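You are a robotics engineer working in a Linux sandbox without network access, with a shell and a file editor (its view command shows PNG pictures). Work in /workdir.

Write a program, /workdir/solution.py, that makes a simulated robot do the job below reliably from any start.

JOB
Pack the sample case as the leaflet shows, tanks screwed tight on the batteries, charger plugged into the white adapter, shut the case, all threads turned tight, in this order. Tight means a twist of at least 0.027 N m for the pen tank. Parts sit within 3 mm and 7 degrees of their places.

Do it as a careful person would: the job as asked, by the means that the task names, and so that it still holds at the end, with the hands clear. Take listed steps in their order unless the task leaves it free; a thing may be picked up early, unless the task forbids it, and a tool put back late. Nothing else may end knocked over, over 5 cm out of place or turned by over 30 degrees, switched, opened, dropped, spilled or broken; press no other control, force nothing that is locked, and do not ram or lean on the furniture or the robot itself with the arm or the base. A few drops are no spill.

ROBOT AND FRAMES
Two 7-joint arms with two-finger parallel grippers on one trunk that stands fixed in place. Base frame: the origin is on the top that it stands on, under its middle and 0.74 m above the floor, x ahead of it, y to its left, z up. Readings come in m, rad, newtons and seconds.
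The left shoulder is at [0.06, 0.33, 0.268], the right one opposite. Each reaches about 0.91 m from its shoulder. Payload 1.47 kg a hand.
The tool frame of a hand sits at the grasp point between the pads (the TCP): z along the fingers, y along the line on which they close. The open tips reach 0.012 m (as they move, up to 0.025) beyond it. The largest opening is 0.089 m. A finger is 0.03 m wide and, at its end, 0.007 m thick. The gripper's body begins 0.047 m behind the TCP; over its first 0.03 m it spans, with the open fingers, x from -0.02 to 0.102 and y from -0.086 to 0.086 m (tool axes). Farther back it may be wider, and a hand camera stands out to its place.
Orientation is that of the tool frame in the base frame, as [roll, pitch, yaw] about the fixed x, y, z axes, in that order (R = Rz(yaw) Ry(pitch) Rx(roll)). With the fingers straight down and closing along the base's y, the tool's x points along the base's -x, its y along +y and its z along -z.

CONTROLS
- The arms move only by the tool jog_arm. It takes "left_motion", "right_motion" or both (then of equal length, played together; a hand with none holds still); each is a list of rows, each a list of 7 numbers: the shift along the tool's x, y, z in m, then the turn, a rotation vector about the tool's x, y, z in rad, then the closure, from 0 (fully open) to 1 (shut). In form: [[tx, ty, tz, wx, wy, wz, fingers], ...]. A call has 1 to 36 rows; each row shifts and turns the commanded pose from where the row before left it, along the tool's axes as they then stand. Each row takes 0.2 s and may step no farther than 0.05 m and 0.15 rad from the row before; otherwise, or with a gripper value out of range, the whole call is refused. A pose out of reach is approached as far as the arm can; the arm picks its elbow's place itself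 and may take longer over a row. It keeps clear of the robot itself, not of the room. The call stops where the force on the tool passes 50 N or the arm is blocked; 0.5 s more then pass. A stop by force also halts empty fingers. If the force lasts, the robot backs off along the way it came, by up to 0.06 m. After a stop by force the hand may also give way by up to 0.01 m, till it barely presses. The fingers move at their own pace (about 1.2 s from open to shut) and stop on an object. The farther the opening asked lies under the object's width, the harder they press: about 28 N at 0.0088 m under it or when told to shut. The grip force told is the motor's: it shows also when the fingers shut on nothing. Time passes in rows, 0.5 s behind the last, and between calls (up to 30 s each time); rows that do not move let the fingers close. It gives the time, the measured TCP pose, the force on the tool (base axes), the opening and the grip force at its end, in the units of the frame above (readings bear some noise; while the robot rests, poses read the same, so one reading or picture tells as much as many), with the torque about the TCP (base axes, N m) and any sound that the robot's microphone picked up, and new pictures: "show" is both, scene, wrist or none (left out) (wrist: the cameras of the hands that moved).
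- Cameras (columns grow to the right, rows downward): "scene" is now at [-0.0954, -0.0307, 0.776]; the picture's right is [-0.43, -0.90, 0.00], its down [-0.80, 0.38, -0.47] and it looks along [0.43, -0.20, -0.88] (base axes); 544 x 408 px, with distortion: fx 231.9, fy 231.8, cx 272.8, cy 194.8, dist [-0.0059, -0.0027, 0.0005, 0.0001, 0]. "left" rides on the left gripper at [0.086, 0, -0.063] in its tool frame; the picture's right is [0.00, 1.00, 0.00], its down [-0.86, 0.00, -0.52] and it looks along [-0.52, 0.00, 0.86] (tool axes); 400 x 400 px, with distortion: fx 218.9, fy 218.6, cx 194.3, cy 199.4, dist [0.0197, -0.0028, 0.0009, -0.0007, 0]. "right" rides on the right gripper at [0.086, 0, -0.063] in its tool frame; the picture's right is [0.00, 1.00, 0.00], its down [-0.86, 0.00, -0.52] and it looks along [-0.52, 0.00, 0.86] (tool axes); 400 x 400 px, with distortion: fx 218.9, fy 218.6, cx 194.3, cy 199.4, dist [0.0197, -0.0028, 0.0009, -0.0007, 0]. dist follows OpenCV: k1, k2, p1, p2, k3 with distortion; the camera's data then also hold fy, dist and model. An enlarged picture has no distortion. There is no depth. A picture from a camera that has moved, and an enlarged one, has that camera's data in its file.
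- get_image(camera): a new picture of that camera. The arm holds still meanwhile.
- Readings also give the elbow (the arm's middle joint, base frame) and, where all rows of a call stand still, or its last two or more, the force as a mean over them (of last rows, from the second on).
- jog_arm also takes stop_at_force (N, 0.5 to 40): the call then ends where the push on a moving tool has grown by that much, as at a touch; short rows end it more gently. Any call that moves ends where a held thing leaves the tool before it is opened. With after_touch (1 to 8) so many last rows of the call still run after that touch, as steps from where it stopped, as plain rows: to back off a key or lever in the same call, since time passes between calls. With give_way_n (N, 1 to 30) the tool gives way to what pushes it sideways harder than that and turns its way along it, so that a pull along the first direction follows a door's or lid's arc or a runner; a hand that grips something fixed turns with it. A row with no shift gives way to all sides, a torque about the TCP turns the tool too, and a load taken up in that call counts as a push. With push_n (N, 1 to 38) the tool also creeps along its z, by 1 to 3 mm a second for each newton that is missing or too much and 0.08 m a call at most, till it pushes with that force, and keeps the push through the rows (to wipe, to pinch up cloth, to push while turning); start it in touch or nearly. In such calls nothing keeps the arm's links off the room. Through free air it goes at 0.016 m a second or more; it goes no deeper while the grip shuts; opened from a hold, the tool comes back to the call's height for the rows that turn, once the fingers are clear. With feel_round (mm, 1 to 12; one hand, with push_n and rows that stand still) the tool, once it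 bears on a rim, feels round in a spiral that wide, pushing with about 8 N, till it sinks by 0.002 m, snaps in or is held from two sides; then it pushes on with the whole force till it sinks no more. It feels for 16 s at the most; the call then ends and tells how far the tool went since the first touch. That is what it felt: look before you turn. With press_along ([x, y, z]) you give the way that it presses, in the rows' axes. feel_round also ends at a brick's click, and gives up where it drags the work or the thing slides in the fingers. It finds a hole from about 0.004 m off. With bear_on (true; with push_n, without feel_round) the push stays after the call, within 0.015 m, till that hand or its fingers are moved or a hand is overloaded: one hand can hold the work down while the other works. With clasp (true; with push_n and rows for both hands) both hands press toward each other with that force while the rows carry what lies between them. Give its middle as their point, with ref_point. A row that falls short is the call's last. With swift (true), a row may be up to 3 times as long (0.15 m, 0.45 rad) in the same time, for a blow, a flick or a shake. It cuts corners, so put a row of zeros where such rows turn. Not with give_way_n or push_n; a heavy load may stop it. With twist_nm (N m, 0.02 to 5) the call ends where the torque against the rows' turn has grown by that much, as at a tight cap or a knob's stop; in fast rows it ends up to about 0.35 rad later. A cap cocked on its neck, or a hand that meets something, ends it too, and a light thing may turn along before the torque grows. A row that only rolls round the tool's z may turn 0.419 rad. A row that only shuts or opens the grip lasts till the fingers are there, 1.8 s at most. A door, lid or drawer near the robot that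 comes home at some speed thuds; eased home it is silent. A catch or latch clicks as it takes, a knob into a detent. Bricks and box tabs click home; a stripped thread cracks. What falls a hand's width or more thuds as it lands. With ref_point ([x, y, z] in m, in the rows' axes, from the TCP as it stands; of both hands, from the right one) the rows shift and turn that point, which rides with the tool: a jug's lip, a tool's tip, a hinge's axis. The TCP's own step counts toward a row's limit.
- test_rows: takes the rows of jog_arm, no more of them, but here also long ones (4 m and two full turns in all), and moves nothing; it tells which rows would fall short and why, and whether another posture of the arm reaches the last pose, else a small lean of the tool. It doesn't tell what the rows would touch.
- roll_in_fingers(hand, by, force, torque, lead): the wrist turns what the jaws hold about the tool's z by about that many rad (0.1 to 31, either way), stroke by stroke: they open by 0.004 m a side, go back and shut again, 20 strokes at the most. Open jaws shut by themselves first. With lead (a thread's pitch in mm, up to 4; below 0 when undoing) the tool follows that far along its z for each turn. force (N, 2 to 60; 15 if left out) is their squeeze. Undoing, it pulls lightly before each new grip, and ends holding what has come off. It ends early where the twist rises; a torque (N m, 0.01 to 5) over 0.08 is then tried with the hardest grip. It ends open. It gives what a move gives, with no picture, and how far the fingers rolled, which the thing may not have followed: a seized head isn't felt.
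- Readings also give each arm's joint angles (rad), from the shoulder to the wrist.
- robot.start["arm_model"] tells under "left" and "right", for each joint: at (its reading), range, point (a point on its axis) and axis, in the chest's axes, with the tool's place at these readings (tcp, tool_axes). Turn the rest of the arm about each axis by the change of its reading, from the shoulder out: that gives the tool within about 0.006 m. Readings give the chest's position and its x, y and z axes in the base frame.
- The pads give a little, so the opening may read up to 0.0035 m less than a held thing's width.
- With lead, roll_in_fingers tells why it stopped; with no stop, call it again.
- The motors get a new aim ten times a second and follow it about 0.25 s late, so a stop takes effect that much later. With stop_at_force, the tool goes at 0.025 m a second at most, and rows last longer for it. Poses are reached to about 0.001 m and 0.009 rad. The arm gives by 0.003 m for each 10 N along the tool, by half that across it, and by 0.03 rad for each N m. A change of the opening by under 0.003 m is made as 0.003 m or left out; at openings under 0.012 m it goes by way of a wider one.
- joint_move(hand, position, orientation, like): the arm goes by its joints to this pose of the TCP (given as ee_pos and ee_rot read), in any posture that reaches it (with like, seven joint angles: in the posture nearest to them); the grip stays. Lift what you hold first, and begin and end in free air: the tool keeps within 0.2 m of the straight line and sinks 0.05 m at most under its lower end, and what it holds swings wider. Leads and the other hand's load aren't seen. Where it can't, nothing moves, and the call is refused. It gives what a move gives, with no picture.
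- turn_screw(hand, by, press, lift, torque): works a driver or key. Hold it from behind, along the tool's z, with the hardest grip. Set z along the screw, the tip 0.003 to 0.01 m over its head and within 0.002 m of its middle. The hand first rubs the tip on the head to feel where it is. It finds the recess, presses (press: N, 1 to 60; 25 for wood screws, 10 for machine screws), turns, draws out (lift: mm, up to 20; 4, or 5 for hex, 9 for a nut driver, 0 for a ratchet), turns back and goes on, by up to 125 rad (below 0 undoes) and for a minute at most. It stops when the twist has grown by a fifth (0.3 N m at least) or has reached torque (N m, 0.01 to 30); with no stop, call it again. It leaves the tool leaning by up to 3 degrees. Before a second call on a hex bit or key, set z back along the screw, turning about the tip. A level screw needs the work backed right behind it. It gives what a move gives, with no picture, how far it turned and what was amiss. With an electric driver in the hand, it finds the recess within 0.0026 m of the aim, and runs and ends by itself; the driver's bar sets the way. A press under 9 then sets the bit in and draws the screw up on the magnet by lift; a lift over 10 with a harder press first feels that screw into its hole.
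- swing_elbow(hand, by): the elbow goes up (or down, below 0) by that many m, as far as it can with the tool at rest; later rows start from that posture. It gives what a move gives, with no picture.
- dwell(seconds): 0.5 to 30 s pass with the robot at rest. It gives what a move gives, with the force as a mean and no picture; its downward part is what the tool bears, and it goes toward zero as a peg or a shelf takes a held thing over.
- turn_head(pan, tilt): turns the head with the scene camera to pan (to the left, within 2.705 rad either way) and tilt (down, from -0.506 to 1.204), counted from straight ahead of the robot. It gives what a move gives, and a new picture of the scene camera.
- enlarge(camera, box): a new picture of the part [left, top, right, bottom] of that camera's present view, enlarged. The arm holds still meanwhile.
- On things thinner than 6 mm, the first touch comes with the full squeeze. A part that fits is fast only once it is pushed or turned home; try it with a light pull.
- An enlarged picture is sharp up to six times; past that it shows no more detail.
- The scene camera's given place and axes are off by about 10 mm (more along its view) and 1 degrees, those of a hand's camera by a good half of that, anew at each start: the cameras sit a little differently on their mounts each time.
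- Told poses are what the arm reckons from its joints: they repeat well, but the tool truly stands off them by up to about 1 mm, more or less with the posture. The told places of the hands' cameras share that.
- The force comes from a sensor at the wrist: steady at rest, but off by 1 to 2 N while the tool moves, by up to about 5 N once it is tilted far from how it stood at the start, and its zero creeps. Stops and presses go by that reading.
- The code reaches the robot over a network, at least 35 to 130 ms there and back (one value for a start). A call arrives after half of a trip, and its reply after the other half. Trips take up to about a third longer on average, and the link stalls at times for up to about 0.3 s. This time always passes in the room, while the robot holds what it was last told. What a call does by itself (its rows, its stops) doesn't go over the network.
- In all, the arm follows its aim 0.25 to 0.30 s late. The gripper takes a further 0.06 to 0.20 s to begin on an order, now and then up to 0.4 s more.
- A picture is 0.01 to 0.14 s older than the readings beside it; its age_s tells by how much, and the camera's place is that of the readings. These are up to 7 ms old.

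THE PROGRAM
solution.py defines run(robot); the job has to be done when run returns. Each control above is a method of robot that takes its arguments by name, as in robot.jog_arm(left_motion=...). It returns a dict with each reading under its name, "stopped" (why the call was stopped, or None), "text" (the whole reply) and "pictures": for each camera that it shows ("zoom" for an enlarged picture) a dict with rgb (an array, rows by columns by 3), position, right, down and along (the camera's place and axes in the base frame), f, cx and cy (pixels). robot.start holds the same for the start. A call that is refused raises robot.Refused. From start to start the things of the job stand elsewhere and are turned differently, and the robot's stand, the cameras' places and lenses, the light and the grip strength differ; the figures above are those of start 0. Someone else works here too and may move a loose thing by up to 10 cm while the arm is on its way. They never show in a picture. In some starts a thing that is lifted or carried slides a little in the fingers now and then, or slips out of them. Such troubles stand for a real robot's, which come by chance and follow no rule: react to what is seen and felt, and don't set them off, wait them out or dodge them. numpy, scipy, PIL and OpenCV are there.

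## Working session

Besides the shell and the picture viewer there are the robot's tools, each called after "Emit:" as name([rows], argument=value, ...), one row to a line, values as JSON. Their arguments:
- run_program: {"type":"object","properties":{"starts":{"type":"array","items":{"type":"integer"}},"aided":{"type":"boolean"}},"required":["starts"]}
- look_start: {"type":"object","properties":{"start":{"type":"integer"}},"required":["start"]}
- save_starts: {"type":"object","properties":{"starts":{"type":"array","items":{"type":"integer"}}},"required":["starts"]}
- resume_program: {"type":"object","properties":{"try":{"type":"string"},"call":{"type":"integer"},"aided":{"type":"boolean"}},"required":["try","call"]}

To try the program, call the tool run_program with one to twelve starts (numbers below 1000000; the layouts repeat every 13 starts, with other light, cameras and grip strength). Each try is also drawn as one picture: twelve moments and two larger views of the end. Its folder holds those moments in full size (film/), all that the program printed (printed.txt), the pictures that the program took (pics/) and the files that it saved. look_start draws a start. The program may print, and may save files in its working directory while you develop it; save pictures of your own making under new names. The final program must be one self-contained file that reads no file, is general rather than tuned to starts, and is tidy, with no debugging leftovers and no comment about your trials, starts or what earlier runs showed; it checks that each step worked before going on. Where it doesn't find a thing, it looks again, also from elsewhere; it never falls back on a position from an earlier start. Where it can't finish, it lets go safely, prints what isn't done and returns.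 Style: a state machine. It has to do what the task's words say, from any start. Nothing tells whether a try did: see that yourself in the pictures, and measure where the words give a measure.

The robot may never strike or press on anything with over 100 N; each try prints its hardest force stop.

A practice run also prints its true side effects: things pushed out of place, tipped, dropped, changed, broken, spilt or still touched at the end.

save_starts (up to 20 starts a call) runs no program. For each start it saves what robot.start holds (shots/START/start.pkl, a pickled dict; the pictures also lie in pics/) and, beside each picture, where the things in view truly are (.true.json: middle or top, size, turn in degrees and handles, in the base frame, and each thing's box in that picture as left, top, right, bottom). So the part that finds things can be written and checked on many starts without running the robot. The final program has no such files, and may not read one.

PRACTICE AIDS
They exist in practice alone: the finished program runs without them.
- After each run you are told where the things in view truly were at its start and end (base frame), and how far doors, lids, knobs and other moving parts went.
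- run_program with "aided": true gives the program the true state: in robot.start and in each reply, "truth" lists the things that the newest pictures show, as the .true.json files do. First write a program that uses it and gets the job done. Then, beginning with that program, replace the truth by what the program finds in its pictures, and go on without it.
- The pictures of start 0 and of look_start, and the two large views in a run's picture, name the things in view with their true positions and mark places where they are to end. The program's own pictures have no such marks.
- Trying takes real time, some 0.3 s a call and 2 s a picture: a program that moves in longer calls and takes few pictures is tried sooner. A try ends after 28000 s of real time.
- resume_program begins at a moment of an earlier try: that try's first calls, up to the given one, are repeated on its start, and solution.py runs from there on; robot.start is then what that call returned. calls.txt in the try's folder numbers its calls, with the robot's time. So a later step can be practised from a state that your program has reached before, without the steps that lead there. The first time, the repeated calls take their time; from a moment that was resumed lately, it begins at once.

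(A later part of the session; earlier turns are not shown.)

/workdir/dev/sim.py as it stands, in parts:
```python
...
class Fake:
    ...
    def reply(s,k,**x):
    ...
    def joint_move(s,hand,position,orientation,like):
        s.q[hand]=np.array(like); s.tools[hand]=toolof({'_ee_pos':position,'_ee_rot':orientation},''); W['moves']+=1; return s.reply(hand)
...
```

View /workdir/pics/ends_048.png

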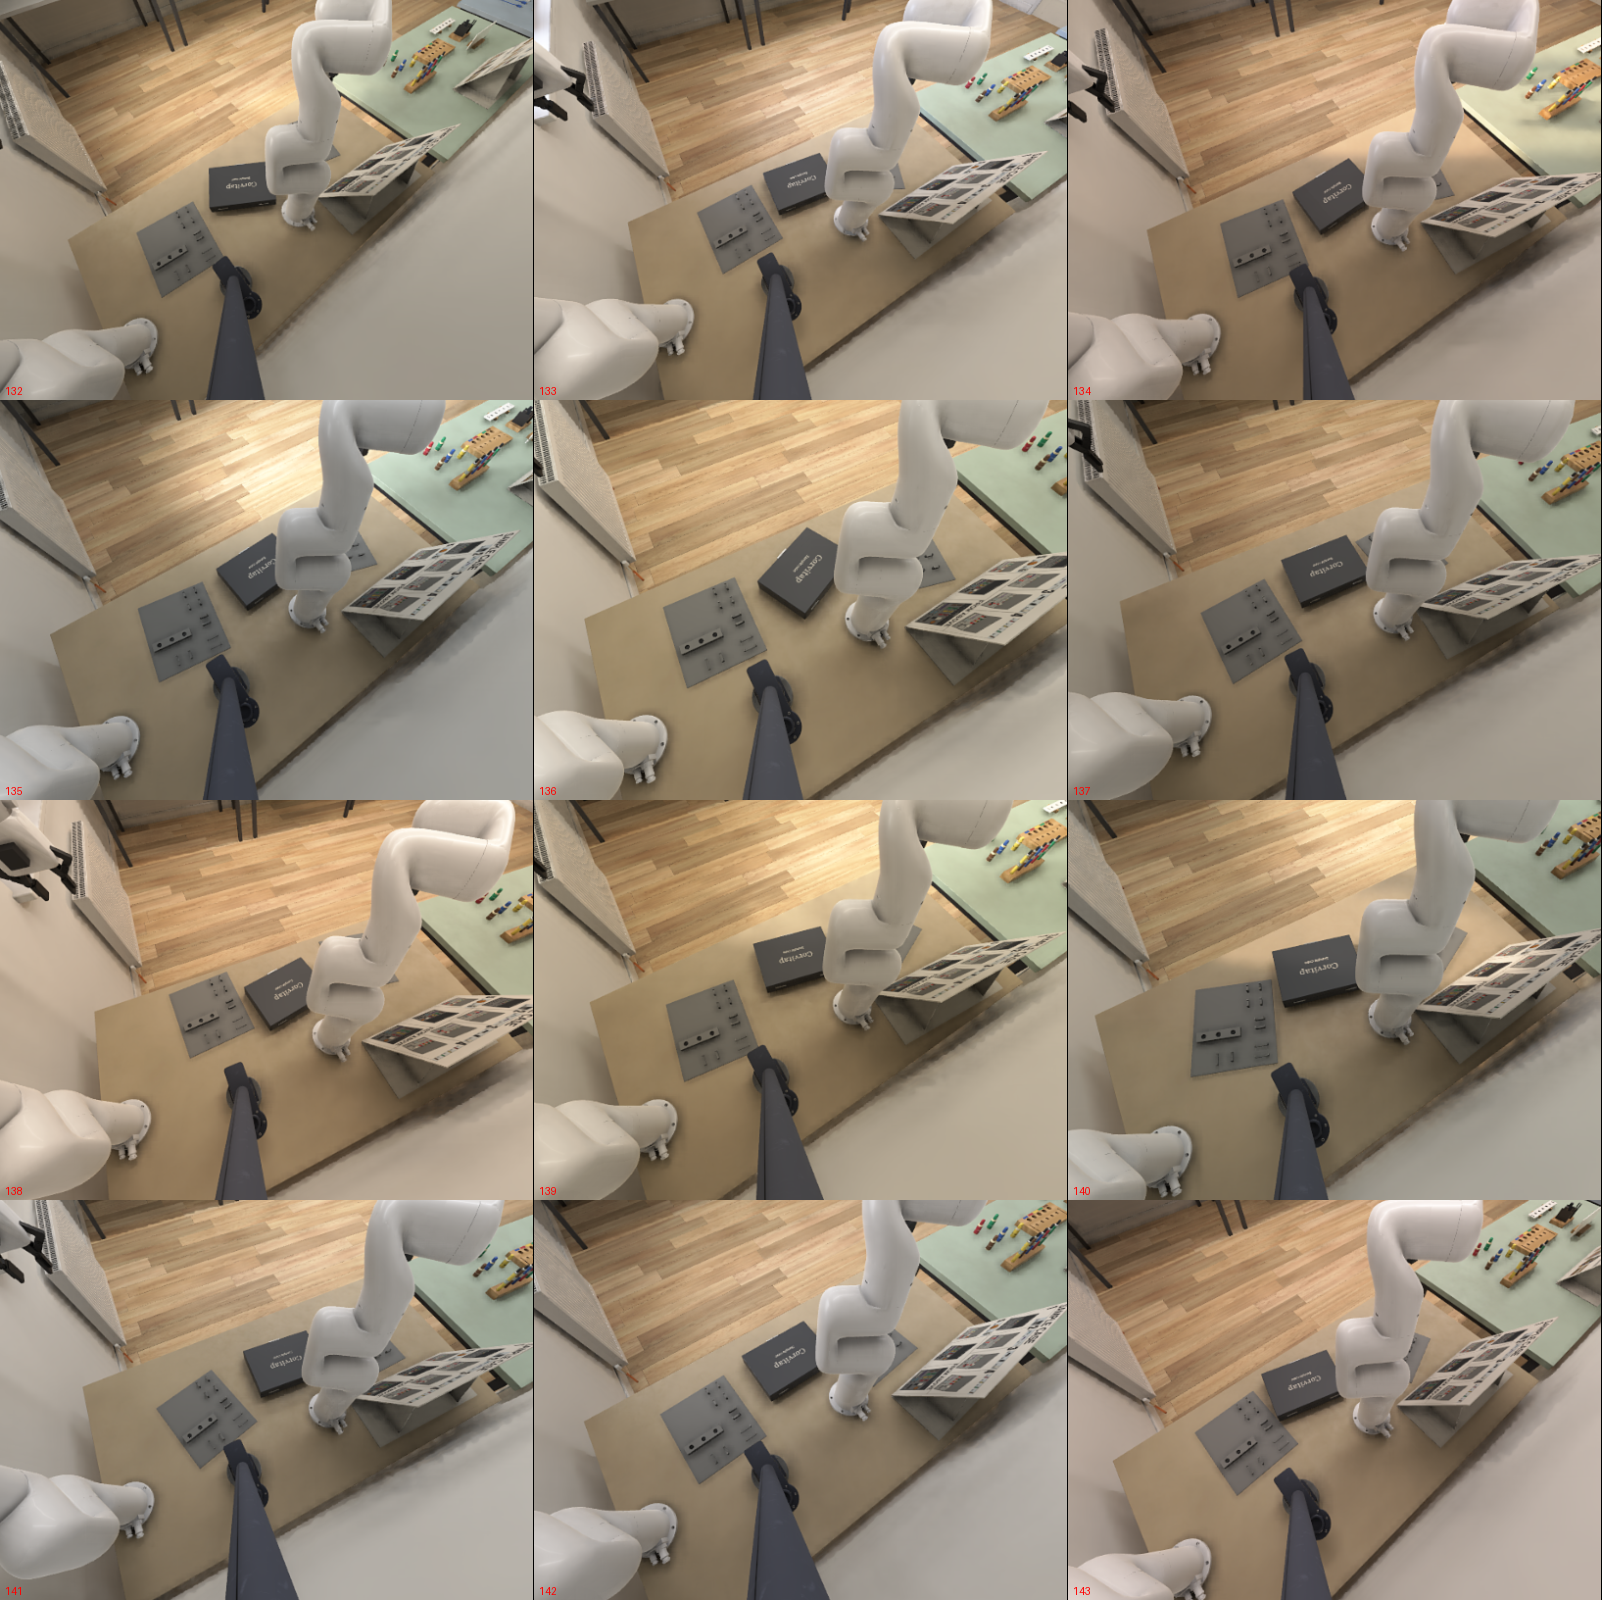

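View /workdir/pics/sheet_048_a.png

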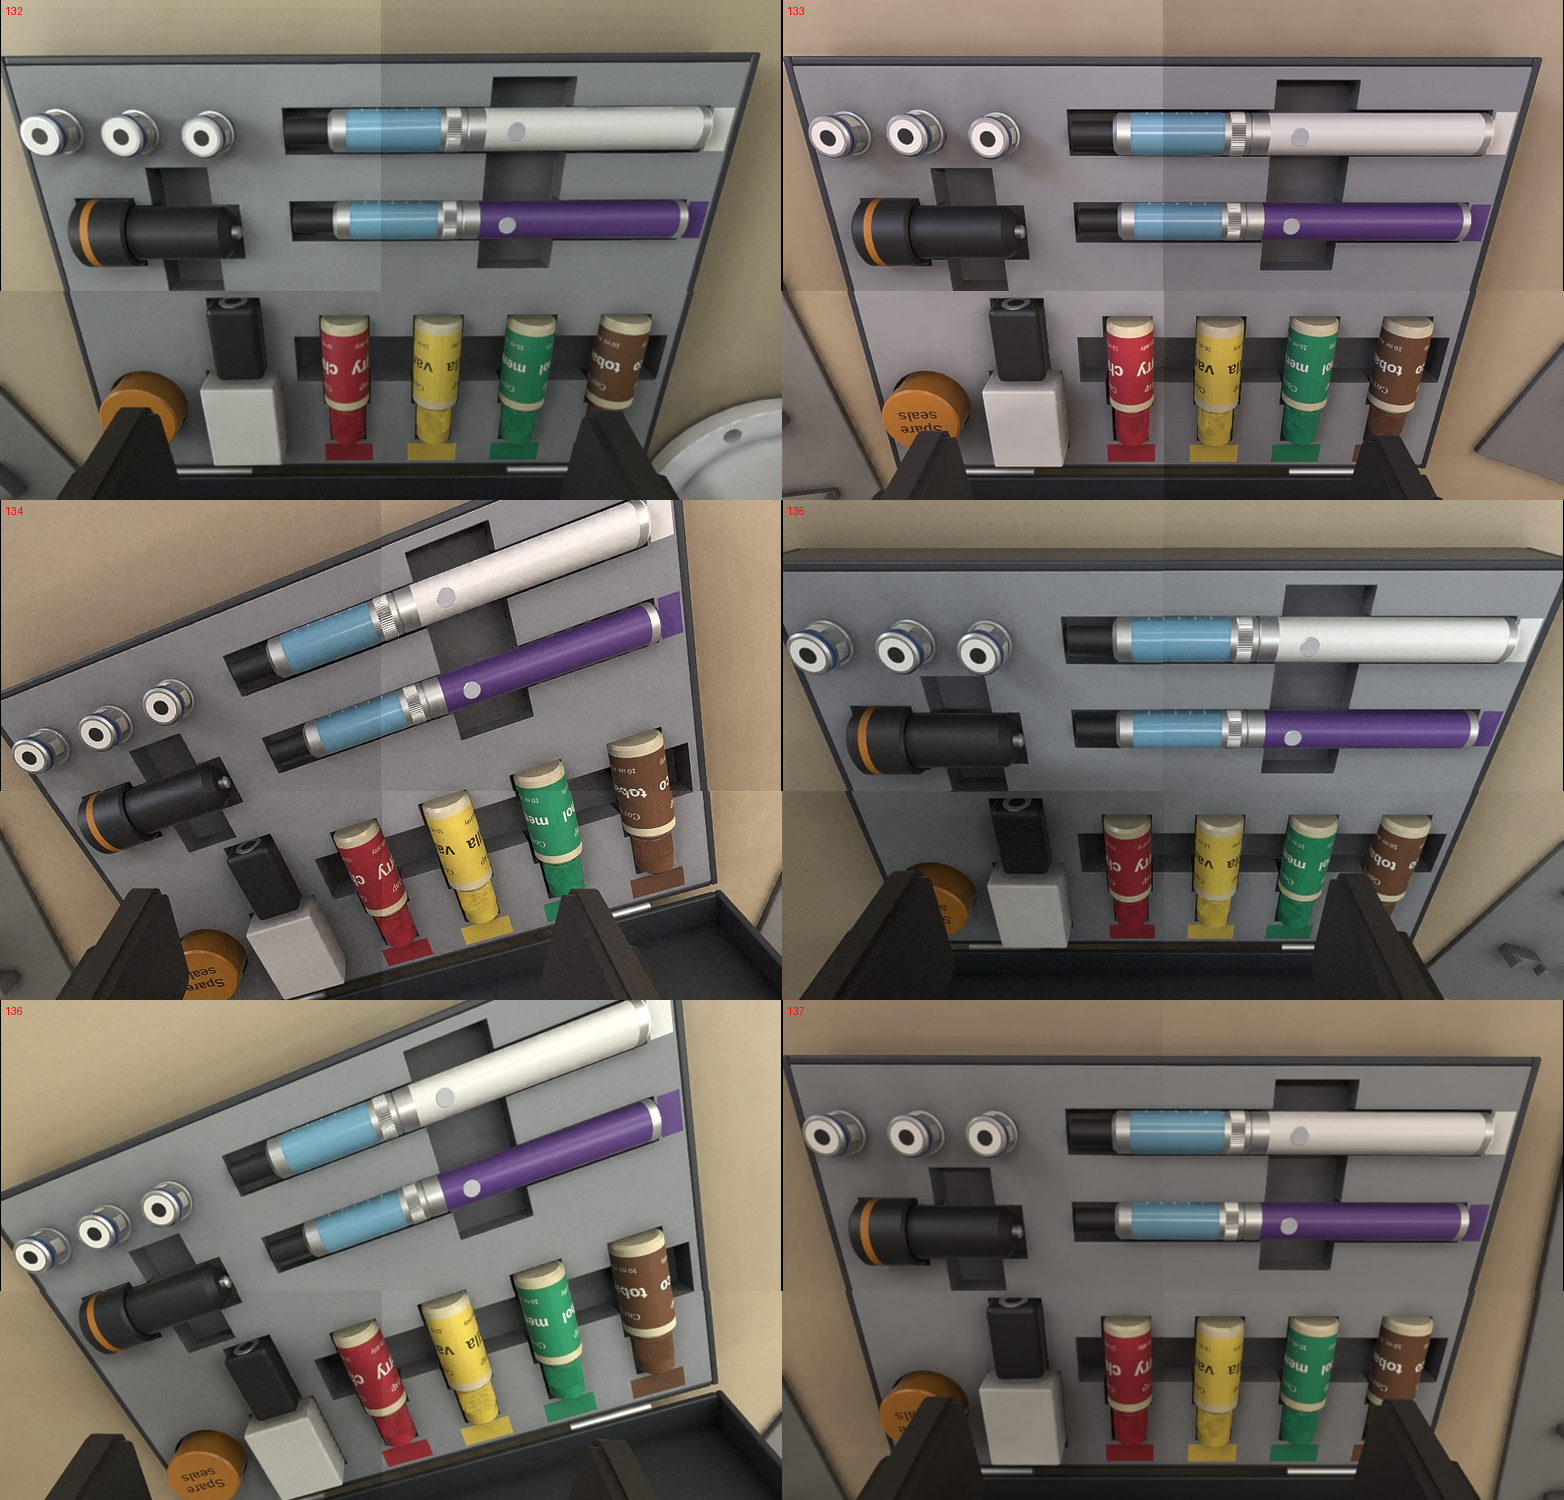

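View /workdir/pics/sheet_048_b.png

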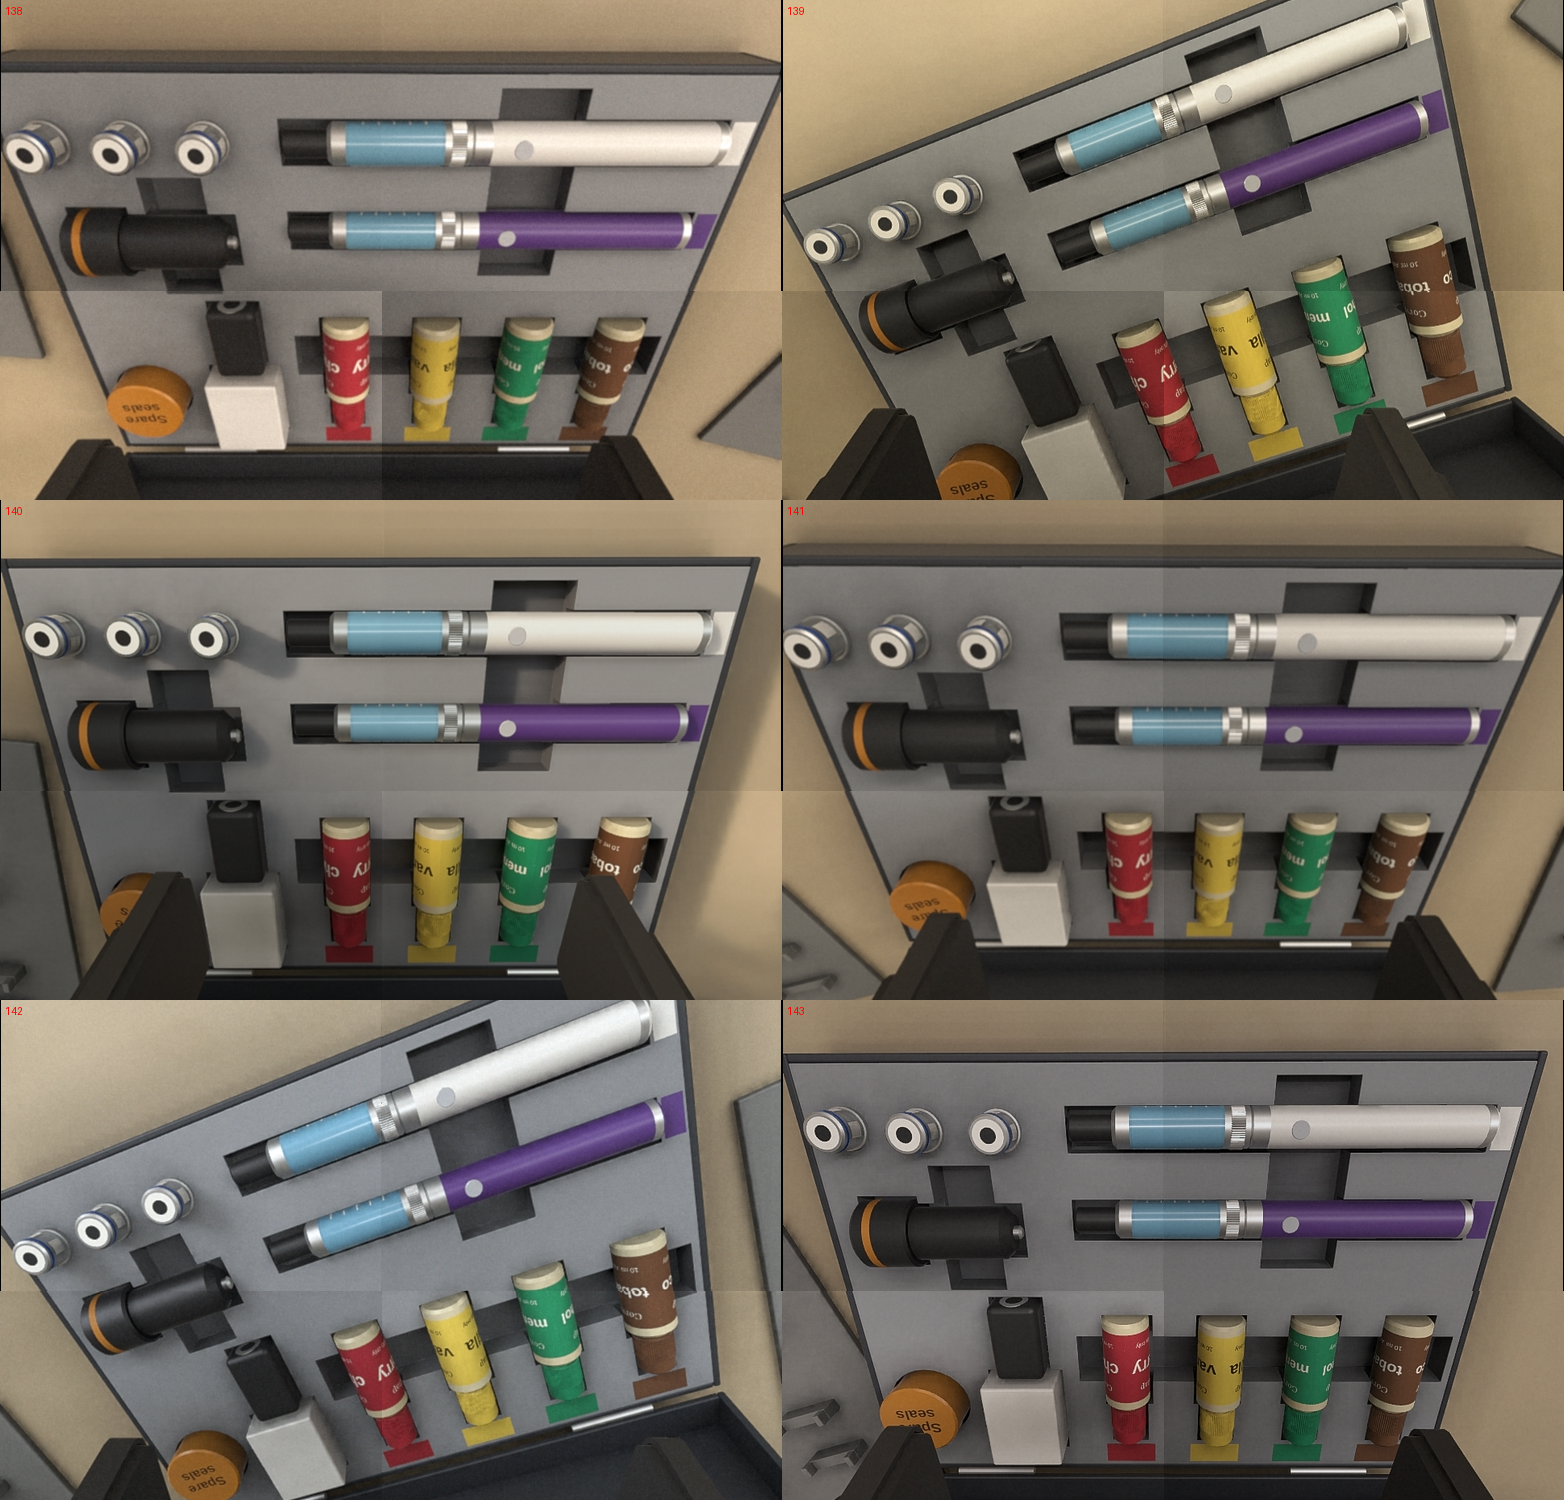

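```bash
cd /workdir; cat > dev/t63.py <<'EOF'
import numpy as np, collections
# true end places reported for run 048: start: (case x, y, yaw), parts (name, x, y, z, yaw)
D={
132:((.277,-.225,58),[('tobacco',.191,-.29,.026,-122),('menthol',.211,-.257,.026,-122),('vanilla',.232,-.225,.026,-122),('tin',.288,-.114,.029,53),('tank',.331,-.261,.025,-32)]),
133:((.281,-.243,84),[('tobacco',.231,-.338,.026,-96),('menthol',.236,-.3,.026,-96),('vanilla',.239,-.262,.026,-96),('tin',.242,-.137,.029,85),('tank',.344,-.251,.025,-6),('tank',.313,-.248,.025,-6)]),
134:((.253,-.228,96),[('tobacco',.224,-.331,.026,-84),('menthol',.221,-.294,.026,-84),('vanilla',.217,-.256,.026,-84),('cherry',.212,-.218,.026,-84),('tin',.193,-.132,.029,90),('tank',.317,-.223,.025,6),('tank',.285,-.226,.025,6),('charger',.224,-.173,.027,96)]),
135:((.268,-.283,94),[('tobacco',.235,-.386,.026,-87),('menthol',.233,-.348,.026,-86),('vanilla',.23,-.31,.026,-86),('coil',.327,-.198,.03,-5),('coil',.328,-.223,.03,-5),('tin',.211,-.186,.029,85),('tank',.299,-.283,.025,3),('tank',.332,-.282,.025,3),('charger',.242,-.227,.027,93)]),
136:((.281,-.251,115),[('tobacco',.287,-.358,.026,-65),('menthol',.271,-.325,.026,-65),('vanilla',.255,-.29,.026,-65),('cherry',.24,-.255,.026,-65),('tin',.192,-.18,.029,113),('tank',.339,-.226,.025,25)]),
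137:((.3,-.206,88),[('tobacco',.259,-.305,.026,-92),('menthol',.26,-.267,.026,-92),('vanilla',.26,-.229,.026,-92),('tin',.253,-.104,.029,94),('tank',.364,-.21,.025,-2),('tank',.333,-.209,.025,-2),('charger',.28,-.147,.027,88)]),
138:((.262,-.259,99),[('tobacco',.239,-.364,.026,-81),('menthol',.233,-.327,.026,-81),('vanilla',.227,-.289,.026,-80),('tin',.197,-.167,.029,102),('tank',.325,-.25,.025,9),('tank',.294,-.255,.025,9),('charger',.231,-.205,.027,99)]),
139:((.301,-.258,77),[('tobacco',.24,-.347,.026,-103),('menthol',.25,-.309,.026,-103),('vanilla',.258,-.272,.026,-103),('cherry',.266,-.235,.026,-103),('tin',.277,-.148,.029,70),('tank',.363,-.274,.025,-13)]),
140:((.296,-.229,74),[('tobacco',.231,-.314,.026,-106),('menthol',.241,-.278,.026,-107),('vanilla',.251,-.241,.026,-106),('tin',.277,-.119,.029,51),('tank',.326,-.24,.025,-17),('tank',.357,-.249,.025,-17)]),
141:((.276,-.28,85),[('tobacco',.229,-.377,.026,-94),('menthol',.232,-.339,.026,-94),('vanilla',.234,-.301,.026,-95),('tank',.34,-.287,.025,-5)]),
142:((.277,-.243,90),[('tobacco',.239,-.343,.026,-90),('menthol',.239,-.305,.026,-90),('vanilla',.238,-.267,.026,-89),('cherry',.238,-.229,.026,-90),('tin',.227,-.143,.029,92),('tank',.341,-.244,.025,1)]),
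143:((.294,-.224,75),[('tobacco',.231,-.31,.026,-105),('menthol',.241,-.274,.026,-105),('vanilla',.25,-.238,.026,-105),('tin',.272,-.114,.029,78),('tank',.356,-.243,.025,-15),('tank',.325,-.234,.025,-15)]),
}
# pocket middles in the case frame (mm); None where the pocket's middle is not the part's middle
P={'tobacco':[(-39.6,-100.7)],'menthol':[(-39.6,-62.6)],'vanilla':[(-39.6,-24.5)],'cherry':[(-39.6,13.6)],'tin':[(-50.6,100.8)],
   'tank':[(63.7,None),(31.6,None)],'charger':[(None,57.7)],'coil':[(63.6,107.75),(63.6,81.7),(63.6,55.7)]}
R=collections.defaultdict(list)
for s,((cx,cy,yaw),parts) in D.items():
    a=np.radians(yaw-90); M=np.array([[np.cos(a),np.sin(a)],[-np.sin(a),np.cos(a)]])
    for n,x,y,z,t in parts:
        p=M@np.array([x-cx,y-cy])*1000
        e=min((np.hypot(*[0 if q is None else v-q for v,q in zip(p,k)]) for k in P[n]))
        R[n].append((*p,z*1000,e,(t-yaw+180)%360-180))
for n,r in R.items():
    r=np.array(r); print(f'{n:8s} n={len(r):2d} worst {r[:,3].max():.1f} mm  x {r[:,0].min():.1f}..{r[:,0].max():.1f} y {r[:,1].min():.1f}..{r[:,1].max():.1f} z {set(r[:,2])} yaw-case {sorted(set(r[:,4]))}')
EOF
python3 dev/t63.py
cat > dev/r2.py <<'EOF'
import numpy as np


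def show(tag, reply):
    print(tag, [t for t in reply.get("truth", []) if "lid" in str(t)] or [t.get("name") for t in reply.get("truth", [])])


def run(robot):
    show("start", robot.start)
    show("scene", robot.get_image(camera="scene"))
    for position in ([0.30, -0.26, 0.22], [0.34, -0.26, 0.24], [0.38, -0.26, 0.26]):
        try:
            robot.joint_move(hand="right", position=position, orientation=[np.pi, 0.3, np.pi])
        except robot.Refused as why:
            print(why)
            continue
        show("right", robot.get_image(camera="right"))
    show("head", robot.turn_head(pan=-0.6, tilt=1.0))
EOF
cp dev/r2.py solution.py
```

```text
tobacco  n=12 worst 2.1 mm  x -40.1..-37.5 y -100.7..-99.4 z {np.float64(26.0)} yaw-case [np.float64(-180.0), np.float64(-179.0), np.float64(179.0)]
menthol  n=12 worst 2.0 mm  x -40.3..-37.8 y -62.8..-61.2 z {np.float64(26.0)} yaw-case [np.float64(-180.0), np.float64(-179.0), np.float64(179.0)]
vanilla  n=12 worst 1.6 mm  x -40.0..-38.2 y -24.9..-23.3 z {np.float64(26.0)} yaw-case [np.float64(-180.0), np.float64(-179.0)]
tin      n=11 worst 2.7 mm  x -50.7..-48.1 y 100.0..102.0 z {np.float64(29.0)} yaw-case [np.float64(-23.0), np.float64(-9.0), np.float64(-7.0), np.float64(-6.0), np.float64(-5.0), np.float64(-2.0), np.float64(1.0), np.float64(2.0), np.float64(3.0), np.float64(6.0)]
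tank     n=19 worst 1.5 mm  x 30.9..64.9 y -3.5..-1.0 z {np.float64(25.0)} yaw-case [np.float64(-91.0), np.float64(-90.0), np.float64(-89.0)]
cherry   n= 4 worst 1.0 mm  x -39.7..-38.8 y 13.7..14.5 z {np.float64(26.0)} yaw-case [np.float64(-180.0)]
charger  n= 4 worst 0.6 mm  x -23.1..-22.0 y 57.7..58.3 z {np.float64(27.0)} yaw-case [np.float64(-1.0), np.float64(0.0)]
coil     n= 2 worst 1.6 mm  x 64.0..64.8 y 55.7..80.7 z {np.float64(30.0)} yaw-case [np.float64(-99.0)]
```

Emit:
resume_program(try="048_start143", call=599, aided=true)

```text
start 143: the program ran to its end; ended at 970 s after 8 calls; force stops 0; side effects: none; picture: runs/049_start143/film.png
truly, at the start (base frame, m): sample case middle [0.294, -0.224, 0.013], turned 75.0 degrees; white pen battery middle [0.31, -0.514, 0.02], turned -157.0 degrees; purple pen battery middle [0.264, -0.534, 0.02], turned -157.0 degrees; cherry sample bottle middle [0.162, -0.579, 0.02], turned -67.0 degrees; white mains adapter middle [0.178, -0.044, 0.02], turned 93.0 degrees; car adapter middle [0.168, 0.054, 0.02], turned -177.0 degrees; spare coil middle [0.236, 0.034, 0.02], turned 93.0 degrees; spare coil middle [0.234, 0.074, 0.02], turned 93.0 degrees; spare coil middle [0.232, 0.114, 0.02], turned 93.0 degrees; seal tin middle [0.321, 0.093, 0.014], turned 93.0 degrees; pen tank middle [0.372, -0.016, 0.02], turned -177.0 degrees; pen tank middle [0.322, -0.018, 0.02], turned -177.0 degrees; plug-in charger middle [0.252, -0.04, 0.02], turned 93.0 degrees; parts board middle [0.264, 0.035, 0.009], turned 93.0 degrees; sample case lid middle [0.179, -0.194, 0.113], turned to 98.0 degrees (shut 0.0, open 100.0)
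truly, at the end (base frame, m): sample case middle [0.294, -0.224, 0.013], turned 75.0 degrees; seal tin middle [0.272, -0.114, 0.029], turned 78.0 degrees; pen tank middle [0.356, -0.243, 0.025], turned -15.0 degrees; pen tank middle [0.325, -0.234, 0.025], turned -15.0 degrees; sample case lid middle [0.295, -0.225, 0.044], turned to -0.0 degrees (shut 0.0, open 100.0); parts board middle [0.264, 0.035, 0.009], turned 93.0 degrees; parts board middle [0.226, -0.584, 0.009], turned 113.0 degrees
truly, parts that move: sample case lid turns from 0 (shut) to 100 (open) degrees: 98 at the start, -0 to 98.3 on the way, -0 at the end
start ['sample case', 'white pen battery', 'purple pen battery', 'cherry sample bottle', 'white mains adapter', 'car adapter', 'spare coil', 'spare coil', 'spare coil', 'seal tin', 'pen tank', 'pen tank', 'plug-in charger', 'parts board', 'sample case leaflet']
scene ['sample case', 'seal tin', 'pen tank', 'pen tank', 'parts board', 'sample case leaflet']
right [{'name': 'sample case lid', 'centre': [0.295, -0.225, 0.044], 'handles': [[0.385, -0.248, 0.034]], 'moves': 'turns', 'axis': [-0.26, -0.97, 0.0], 'pivot': [0.208, -0.202, 0.026], 'now': -0.0, 'shut_open': [0.0, 100.0]}]
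right [{'name': 'sample case lid', 'centre': [0.295, -0.225, 0.044], 'handles': [[0.385, -0.248, 0.034]], 'moves': 'turns', 'axis': [-0.26, -0.97, 0.0], 'pivot': [0.208, -0.202, 0.026], 'now': -0.0, 'shut_open': [0.0, 100.0]}]
right [{'name': 'sample case lid', 'centre': [0.295, -0.225, 0.044], 'handles': [[0.385, -0.248, 0.034]], 'moves': 'turns', 'axis': [-0.26, -0.97, 0.0], 'pivot': [0.208, -0.202, 0.026], 'now': -0.0, 'shut_open': [0.0, 100.0]}]
head [{'name': 'sample case lid', 'centre': [0.295, -0.225, 0.044], 'handles': [[0.385, -0.248, 0.034]], 'moves': 'turns', 'axis': [-0.26, -0.97, 0.0], 'pivot': [0.208, -0.202, 0.026], 'now': -0.0, 'shut_open': [0.0, 100.0]}]
```

```bash
cd /workdir; cp old/final_047.py solution.py; cmp solution.py old/final_047.py && echo restored; ls pics | grep -i leaf | head -20; grep -n "TIN\b\|COIL\b" solution.py | head -60
```

```text
restored
471:TIN = turned((0, 15.2, "orange"), (0.5, 15.7, "orange"), (18.9, 15.7, "orange"), (19.9, 14.7, None))
481:RACKED_COIL = coil_head("dark") + turned((0.9, 4.6, "outside"), (8, 4.6, None))
482:COIL = coil_head("navy") + turned((0.85, 4.95, "polish"), (0.9, 4.95, "metal"), (1.6, 5.6, "metal"), (3.9, 5.6, None),
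965:        if self.shape is RACKED_COIL:
1033:    tin = Part("tin", TIN, "orange", tin_grips, placed_at(-50.5, 100.6, -6.7, 180) @ UPRIGHT, stands=True,
1038:    coils = [Part(f"coil {number}", RACKED_COIL, "white", coil_grips, placed_at(63.5, y, -7.7, 90) @ UPRIGHT,
1586:                part.shape = COIL if part.shape is RACKED_COIL else part.shape
```

```bash
cd /workdir; sed -n 925,1050p solution.py; ls pics | head -150 | tr '\n' ' '
```

```text
        found.append(Grip(base @ pose @ shift(z=-finger_tip(width * MM)), width * MM, drawback))
    return [grip for grip in found if np.isfinite(grip.drawback)]


@dataclass(eq=False)
class Part:
    """A thing to pack, and what is known of it.

    seat is its place in the case's frame, and mate the part that is still to be joined to it. marks tell its ends
    apart: each a spot, the way that it faces, a step from it onto plain colour, its breadth and its contrast. height is
    that of its middle on the rack, and cradles tells where along x (mm) the rack bears it. pose is where it last
    rested, doubts holds the spots at which it was sought in vain, and failures the tool poses at which it was not
    gripped.
    """
    name: str
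    shape: Shape
    colour: str
    grips: list
    seat: np.ndarray = None
    mate: object = None
    is_round: bool = True
    stands: bool = False
    marks: list = ()
    height: float = RACK_HEIGHT
    cradles: tuple = ()
    pose: np.ndarray = None
    doubts: list = field(default_factory=list)
    failures: list = field(default_factory=list)
    known: bool = False
    level_known: bool = False
    on_rack: bool = False
    loose: bool = False
    packed: bool = False

    @property
    def centre(self):
        return apply(self.pose, self.shape.middle)

    def rack(self):
        """Balls round the cradles and their posts, or round the bar that a coil stands in."""
        if self.shape is RACKED_COIL:
            return np.array([(*self.centre[:2], 0.004, 0.016)])
        across = np.linspace(-1, 1, 5) * (self.shape.size[1] / 2 + 0.002)
        spots = [(x * MM, y, z) for x in self.cradles for y in across for z in (-0.011, -0.005)]
        return np.c_[apply(self.pose, np.reshape(spots, (-1, 3))), np.full(len(spots), 0.003)]

    def join_mate(self):
        self.shape, self.mate = self.shape + self.mate.shape, None

    def alike(self, pose, like):
        """A measured pose; the roll of a round part cannot be seen and is taken from another."""
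        return aligned(pose, like) if self.is_round else pose

    def reversed(self, pose):
        """The pose with the part's ends swapped."""
        return pose @ shift(*2 * self.shape.middle) @ turn(z=np.pi)

    def stances(self):
        """The ways in which the part can rest, the proper one first."""
        lying = [np.eye(4)] if self.is_round else [np.eye(4), turn(x=90 * DEG)]
        standing = [turn(z=np.pi) @ UPRIGHT, inv(UPRIGHT)] if self.shape.size[0] < 0.08 else []
        return standing + lying if self.stands else lying + standing

    def uprightness(self, pose):
        """1 in the proper stance, 0 on its side, -1 upside down."""
        return round(pose[2, 0] if self.stands else abs(pose[2, 2]))

    def spare_grips(self, pose):
        """Grips across the part at rest in any pose, each with a stance in which it can set the part down again."""
        ahead = heading(pose[:3, 2 if on_end(pose) else 0])
        found = [(grip, self.stances()[0]) for grip in self.grips if self.uprightness(pose) == 1]
        for quarter in range(4):
            base = inv(pose) @ shift(*apply(pose, self.shape.middle)) @ turn(z=ahead + quarter * 90 * DEG)
            stance = max(SQUARE_TURNS, key=lambda square: np.trace(square @ base))
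            tipped = turn(y=90 * DEG) @ stance
            length, width, _ = np.abs(stance[:3, :3]) @ self.shape.size / MM
            if width < 70:
                by_near_end = [(-6 - length / 2, 5, lean) for lean in (0, -10) if length < 25]
                ways = [(0, 3, 0), (0, 3, -20), (0, 3, -35)] + [(-7, 3, -42)] * int(length > 45) + by_near_end
                found += [(grip, stance) for grip in grips(width, *ways, base=base, flipped=1.0)]
            if width < 50 and self.uprightness(tipped) > self.uprightness(stance):
                end_to_end, slim = abs(stance[1, 0]) > 0.5, on_end(pose) and length < 20
                place = 6 if end_to_end or slim else min(7, length / 2 - 10)
                leaning = [(place, 8 if slim else 5, lean) for lean in (-57, -62)]
                found += [(grip, tipped) for grip in grips(width, *leaning, base=base, flipped=np.inf)]
        return found


def make_pen(number, colour):
    tank_grips = grips(14, (27.5, 6, -25), (27.5, 6, -15), (10.5, 5, 20), flipped=np.inf)
    tank = Part(f"tank {number}", TANK, "blue", tank_grips, cradles=(5, 42))
    battery_grips = grips(14, (-15.5, 6, -25), (-14, 7, -35), (-33.5, 4.5, 25), (-34, 6, 35))
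    return Part(f"{colour} battery", battery_shape(colour), colour, battery_grips, mate=tank,
                marks=[((-0.016, 0, 0.007), UP, (0.006, 0, 0), 0.004, 0.25)], cradles=(-73, -11))


def make_parts():
    """The parts in the leaflet's order. The seats of pens and bottles are set once their tags have been read."""
    car = Part("car adapter", CAR_ADAPTER, "black", grips(19.6, (45.5, 5, -25), (46.5, 5, -35)),
               placed_at(27.55, 109.55, 1.7, -90), cradles=(10, 48))
    adapter = Part("white adapter", ADAPTER, "white", grips(30, (18, 0, -55), (18, 0, -60), flipped=np.inf),
                   is_round=False, marks=[((0, 0, 0), (-1, 0, 0), (0, 0, 0.007), 0.006, 0.25)], cradles=(4.5, 33.5))
    charger = Part("charger", CHARGER, "black", grips(20, (-9, 4, -45), (-10, 4, -52), flipped=np.inf),
                   placed_at(-34.5, 57.6, 0.6, 180), adapter, is_round=False, cradles=(-29, -4))
    bottle_grips = grips(19, (28.5, 5, -30), (29.5, 6, -35), (28, 4, -25), (30.5, 6, -45))
    bottles = [Part(f"{colour} bottle", bottle_shape(colour), colour, bottle_grips, cradles=(7, 52))
               for colour in BOTTLE_COLOURS]
    tin_grips = grips(31.4, (6, 0, -40), (6, 0, -33), (6, 0, -48), (6, 0, -56), base=shift(0.0095) @ inv(UPRIGHT))
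    tin = Part("tin", TIN, "orange", tin_grips, placed_at(-50.5, 100.6, -6.7, 180) @ UPRIGHT, stands=True,
               marks=[((0.0199, 0, 0), (1, 0, 0), (0, 0.0105, 0), 0.006, 0.08)], height=0.014)
    coil_grips = grips(13, (0, 0, 0), base=shift(0.011) @ inv(UPRIGHT), flipped=0)
    window = (0.015, 0, 0.0058), UP, (0.0034, 0, 0), 0.009, 0.25
    hole = (0.022, 0, 0), (1, 0, 0), (0, 0.0038, 0), 0.005, 0.4
    coils = [Part(f"coil {number}", RACKED_COIL, "white", coil_grips, placed_at(63.5, y, -7.7, 90) @ UPRIGHT,
                  stands=True, marks=[window, hole], height=0.0204) for number, y in enumerate(COIL_ROWS, 1)]
    return [make_pen(*pen) for pen in enumerate(PEN_COLOURS, 1)] + [car, charger, *bottles, tin, *coils]


# ---------------------------------------------------------------- one hand

class Hand:
    """An arm with its gripper and camera.

    aim is the commanded pose, entry the pose in free air from which the present work began, part what the hand
    holds, and hold that part's pose in the tool frame. If the part is to be put down, set_down lists the poses that
    are preferred for that.
all_scene.png ends_047.png ends_048.png m1.png m2.png m3.png sheet_047_a.png sheet_047_b.png sheet_047_c.png sheet_048_a.png sheet_048_b.png v047_120.png v047_121.png v047_122.png v047_123.png v047_124.png v047_125.png v047_126.png v047_127.png v047_128.png v047_129.png v047_130.png v047_131.png 
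```

```bash
cd /workdir; ls runs | head -14; for d in runs/00[1-4]*; do echo $d $(ls $d/pics | grep -c png); done; grep -rl -i leaflet dev/*.py | head; ls dev/*.png 2>/dev/null | head -50; ls old | head -30
```

```text
002_start1
003_start0
004_start0
005_start0
006_start0
007_start0
008_start0
008_start3
008_start7
009_start0
010_start3
011_start3
012_start3
013_start3
runs/002_start1 3
runs/003_start0 11
runs/004_start0 11
dev/t8.py
final_041.py
final_047.py
src1
src2
src3
src_036
src_037
src_038x
src_040
src_044
src_045
src_047
```

```bash
cd /workdir; ls runs/002_start1/pics runs/003_start0/pics runs/004_start0/pics | grep -v json; sed -n 1,40p runs/003_start0/solution.py; sed -n 1,40p runs/004_start0/solution.py
```

```text
runs/002_start1/pics:
000_left.png
000_right.png
000_scene.png

runs/003_start0/pics:
000_left.png
000_right.png
000_scene.png
005_right.png
006_zoom.png
007_zoom.png
008_zoom.png
009_zoom.png
010_zoom.png
011_zoom.png
012_zoom.png

runs/004_start0/pics:
000_left.png
000_right.png
000_scene.png
005_right.png
006_zoom.png
007_zoom.png
008_zoom.png
009_zoom.png
010_zoom.png
011_zoom.png
012_zoom.png
import numpy as np, pickle, os, json
from scipy.spatial.transform import Rotation as Rot
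np.set_printoptions(precision=4, suppress=True, linewidth=160)
def rpy(r): return Rot.from_euler('xyz', r).as_matrix()
def rv(v): return Rot.from_rotvec(v).as_matrix()
def log(R): return Rot.from_matrix(R).as_rotvec()
def Rz(a): return rv([0,0,a])
def Ry(a): return rv([0,a,0])
def Rx(a): return rv([a,0,0])
D=np.radians
def down(yaw, lean=0.0):
    # tool x heading = yaw ; lean>0 tips fingers toward -x_tool (the way the camera looks)
    return Rz(yaw)@Rx(np.pi)@Ry(-lean)
class Bot:
    def __init__(s, robot):
        s.r=robot; s.st=robot.start; s.grip={'left':0.,'right':0.}; s.n=0
    def pose(s,h): return np.array(s.st[h+'_ee_pos']), rpy(s.st[h+'_ee_rot'])
    def call(s,name,**k):
        r=getattr(s.r,name)(**k)
        if 'left_ee_pos' in r: s.st=r
        if r.get('stopped'): print('STOP',name,r['stopped'])
        return r
    def rows(s,h,p,R,step=0.04,astep=0.14,p0=None,R0=None):
        if p0 is None: p0,R0=s.pose(h)
        w=log(R0.T@R); d=np.array(p)-p0
        n=int(max(1,np.ceil(np.linalg.norm(d)/step),np.ceil(np.linalg.norm(w)/astep)))
        out=[];Rc=R0
        for i in range(n):
            out.append([*map(float,Rc.T@d/n),*map(float,w/n),s.grip[h]]); Rc=Rc@rv(w/n)
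        return out
    def move(s,h,p,R,step=0.04,astep=0.14,quiet=False,**k):
        rows=s.rows(h,p,R,step,astep)
        for i in range(0,len(rows),36):
            r=s.call('jog_arm',**{h+'_motion':rows[i:i+36]},**k)
            if r['stopped']: break
        p1,R1=s.pose(h)
        if not quiet: print('move',h,np.array(p),'err',(p1-p)*1000,np.degrees(log(R1@R.T)),'q',r[h+'_joint angles'],'F',r[h+'_wrist_force'])
        return r
    def shot(s,cam,name,box=None):
        r=s.call('get_image',camera=cam) if box is None else s.call('enlarge',camera=cam,box=box)
import numpy as np, pickle, os, json
from scipy.spatial.transform import Rotation as Rot
np.set_printoptions(precision=4, suppress=True, linewidth=160)
def rpy(r): return Rot.from_euler('xyz', r).as_matrix()
def rv(v): return Rot.from_rotvec(v).as_matrix()
def log(R): return Rot.from_matrix(R).as_rotvec()
def Rz(a): return rv([0,0,a])
def Ry(a): return rv([0,a,0])
def Rx(a): return rv([a,0,0])
D=np.radians
def down(yaw, lean=0.0):
    # tool x heading = yaw ; lean>0 tips fingers toward -x_tool (the way the camera looks)
    return Rz(yaw)@Rx(np.pi)@Ry(-lean)
class Bot:
    def __init__(s, robot):
        s.r=robot; s.st=robot.start; s.grip={'left':0.,'right':0.}; s.n=0
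    def pose(s,h): return np.array(s.st[h+'_ee_pos']), rpy(s.st[h+'_ee_rot'])
    def call(s,name,**k):
        r=getattr(s.r,name)(**k)
        if 'left_ee_pos' in r: s.st=r
        if r.get('stopped'): print('STOP',name,r['stopped'])
        return r
    def rows(s,h,p,R,step=0.04,astep=0.14,p0=None,R0=None):
        if p0 is None: p0,R0=s.pose(h)
        w=log(R0.T@R); d=np.array(p)-p0
        n=int(max(1,np.ceil(np.linalg.norm(d)/step),np.ceil(np.linalg.norm(w)/astep)))
        out=[];Rc=R0
        for i in range(n):
            out.append([*map(float,Rc.T@d/n),*map(float,w/n),s.grip[h]]); Rc=Rc@rv(w/n)
        return out
    def move(s,h,p,R,step=0.04,astep=0.14,quiet=False,**k):
        rows=s.rows(h,p,R,step,astep)
        for i in range(0,len(rows),36):
            r=s.call('jog_arm',**{h+'_motion':rows[i:i+36]},**k)
            if r['stopped']: break
        p1,R1=s.pose(h)
        if not quiet: print('move',h,np.array(p),'err',(p1-p)*1000,np.degrees(log(R1@R.T)),'q',r[h+'_joint angles'],'F',r[h+'_wrist_force'])
        return r
    def shot(s,cam,name,box=None):
        r=s.call('get_image',camera=cam) if box is None else s.call('enlarge',camera=cam,box=box)
```

```bash
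cd /workdir; python3 - <<'EOF'
from PIL import Image
fs=[f'runs/004_start0/pics/{n:03d}_zoom.png' for n in range(6,13)]
ims=[Image.open(f).convert('RGB') for f in fs]
print([i.size for i in ims])
W=max(i.size[0] for i in ims); H=max(i.size[1] for i in ims)
sheet=Image.new('RGB',(4*W,2*H))
for k,i in enumerate(ims): sheet.paste(i,((k%4)*W,(k//4)*H))
sheet.save('pics/leaflet_sheet.png')
EOF
```

```text
[(400, 400), (400, 400), (400, 400), (400, 400), (400, 400), (400, 400), (400, 400)]
```

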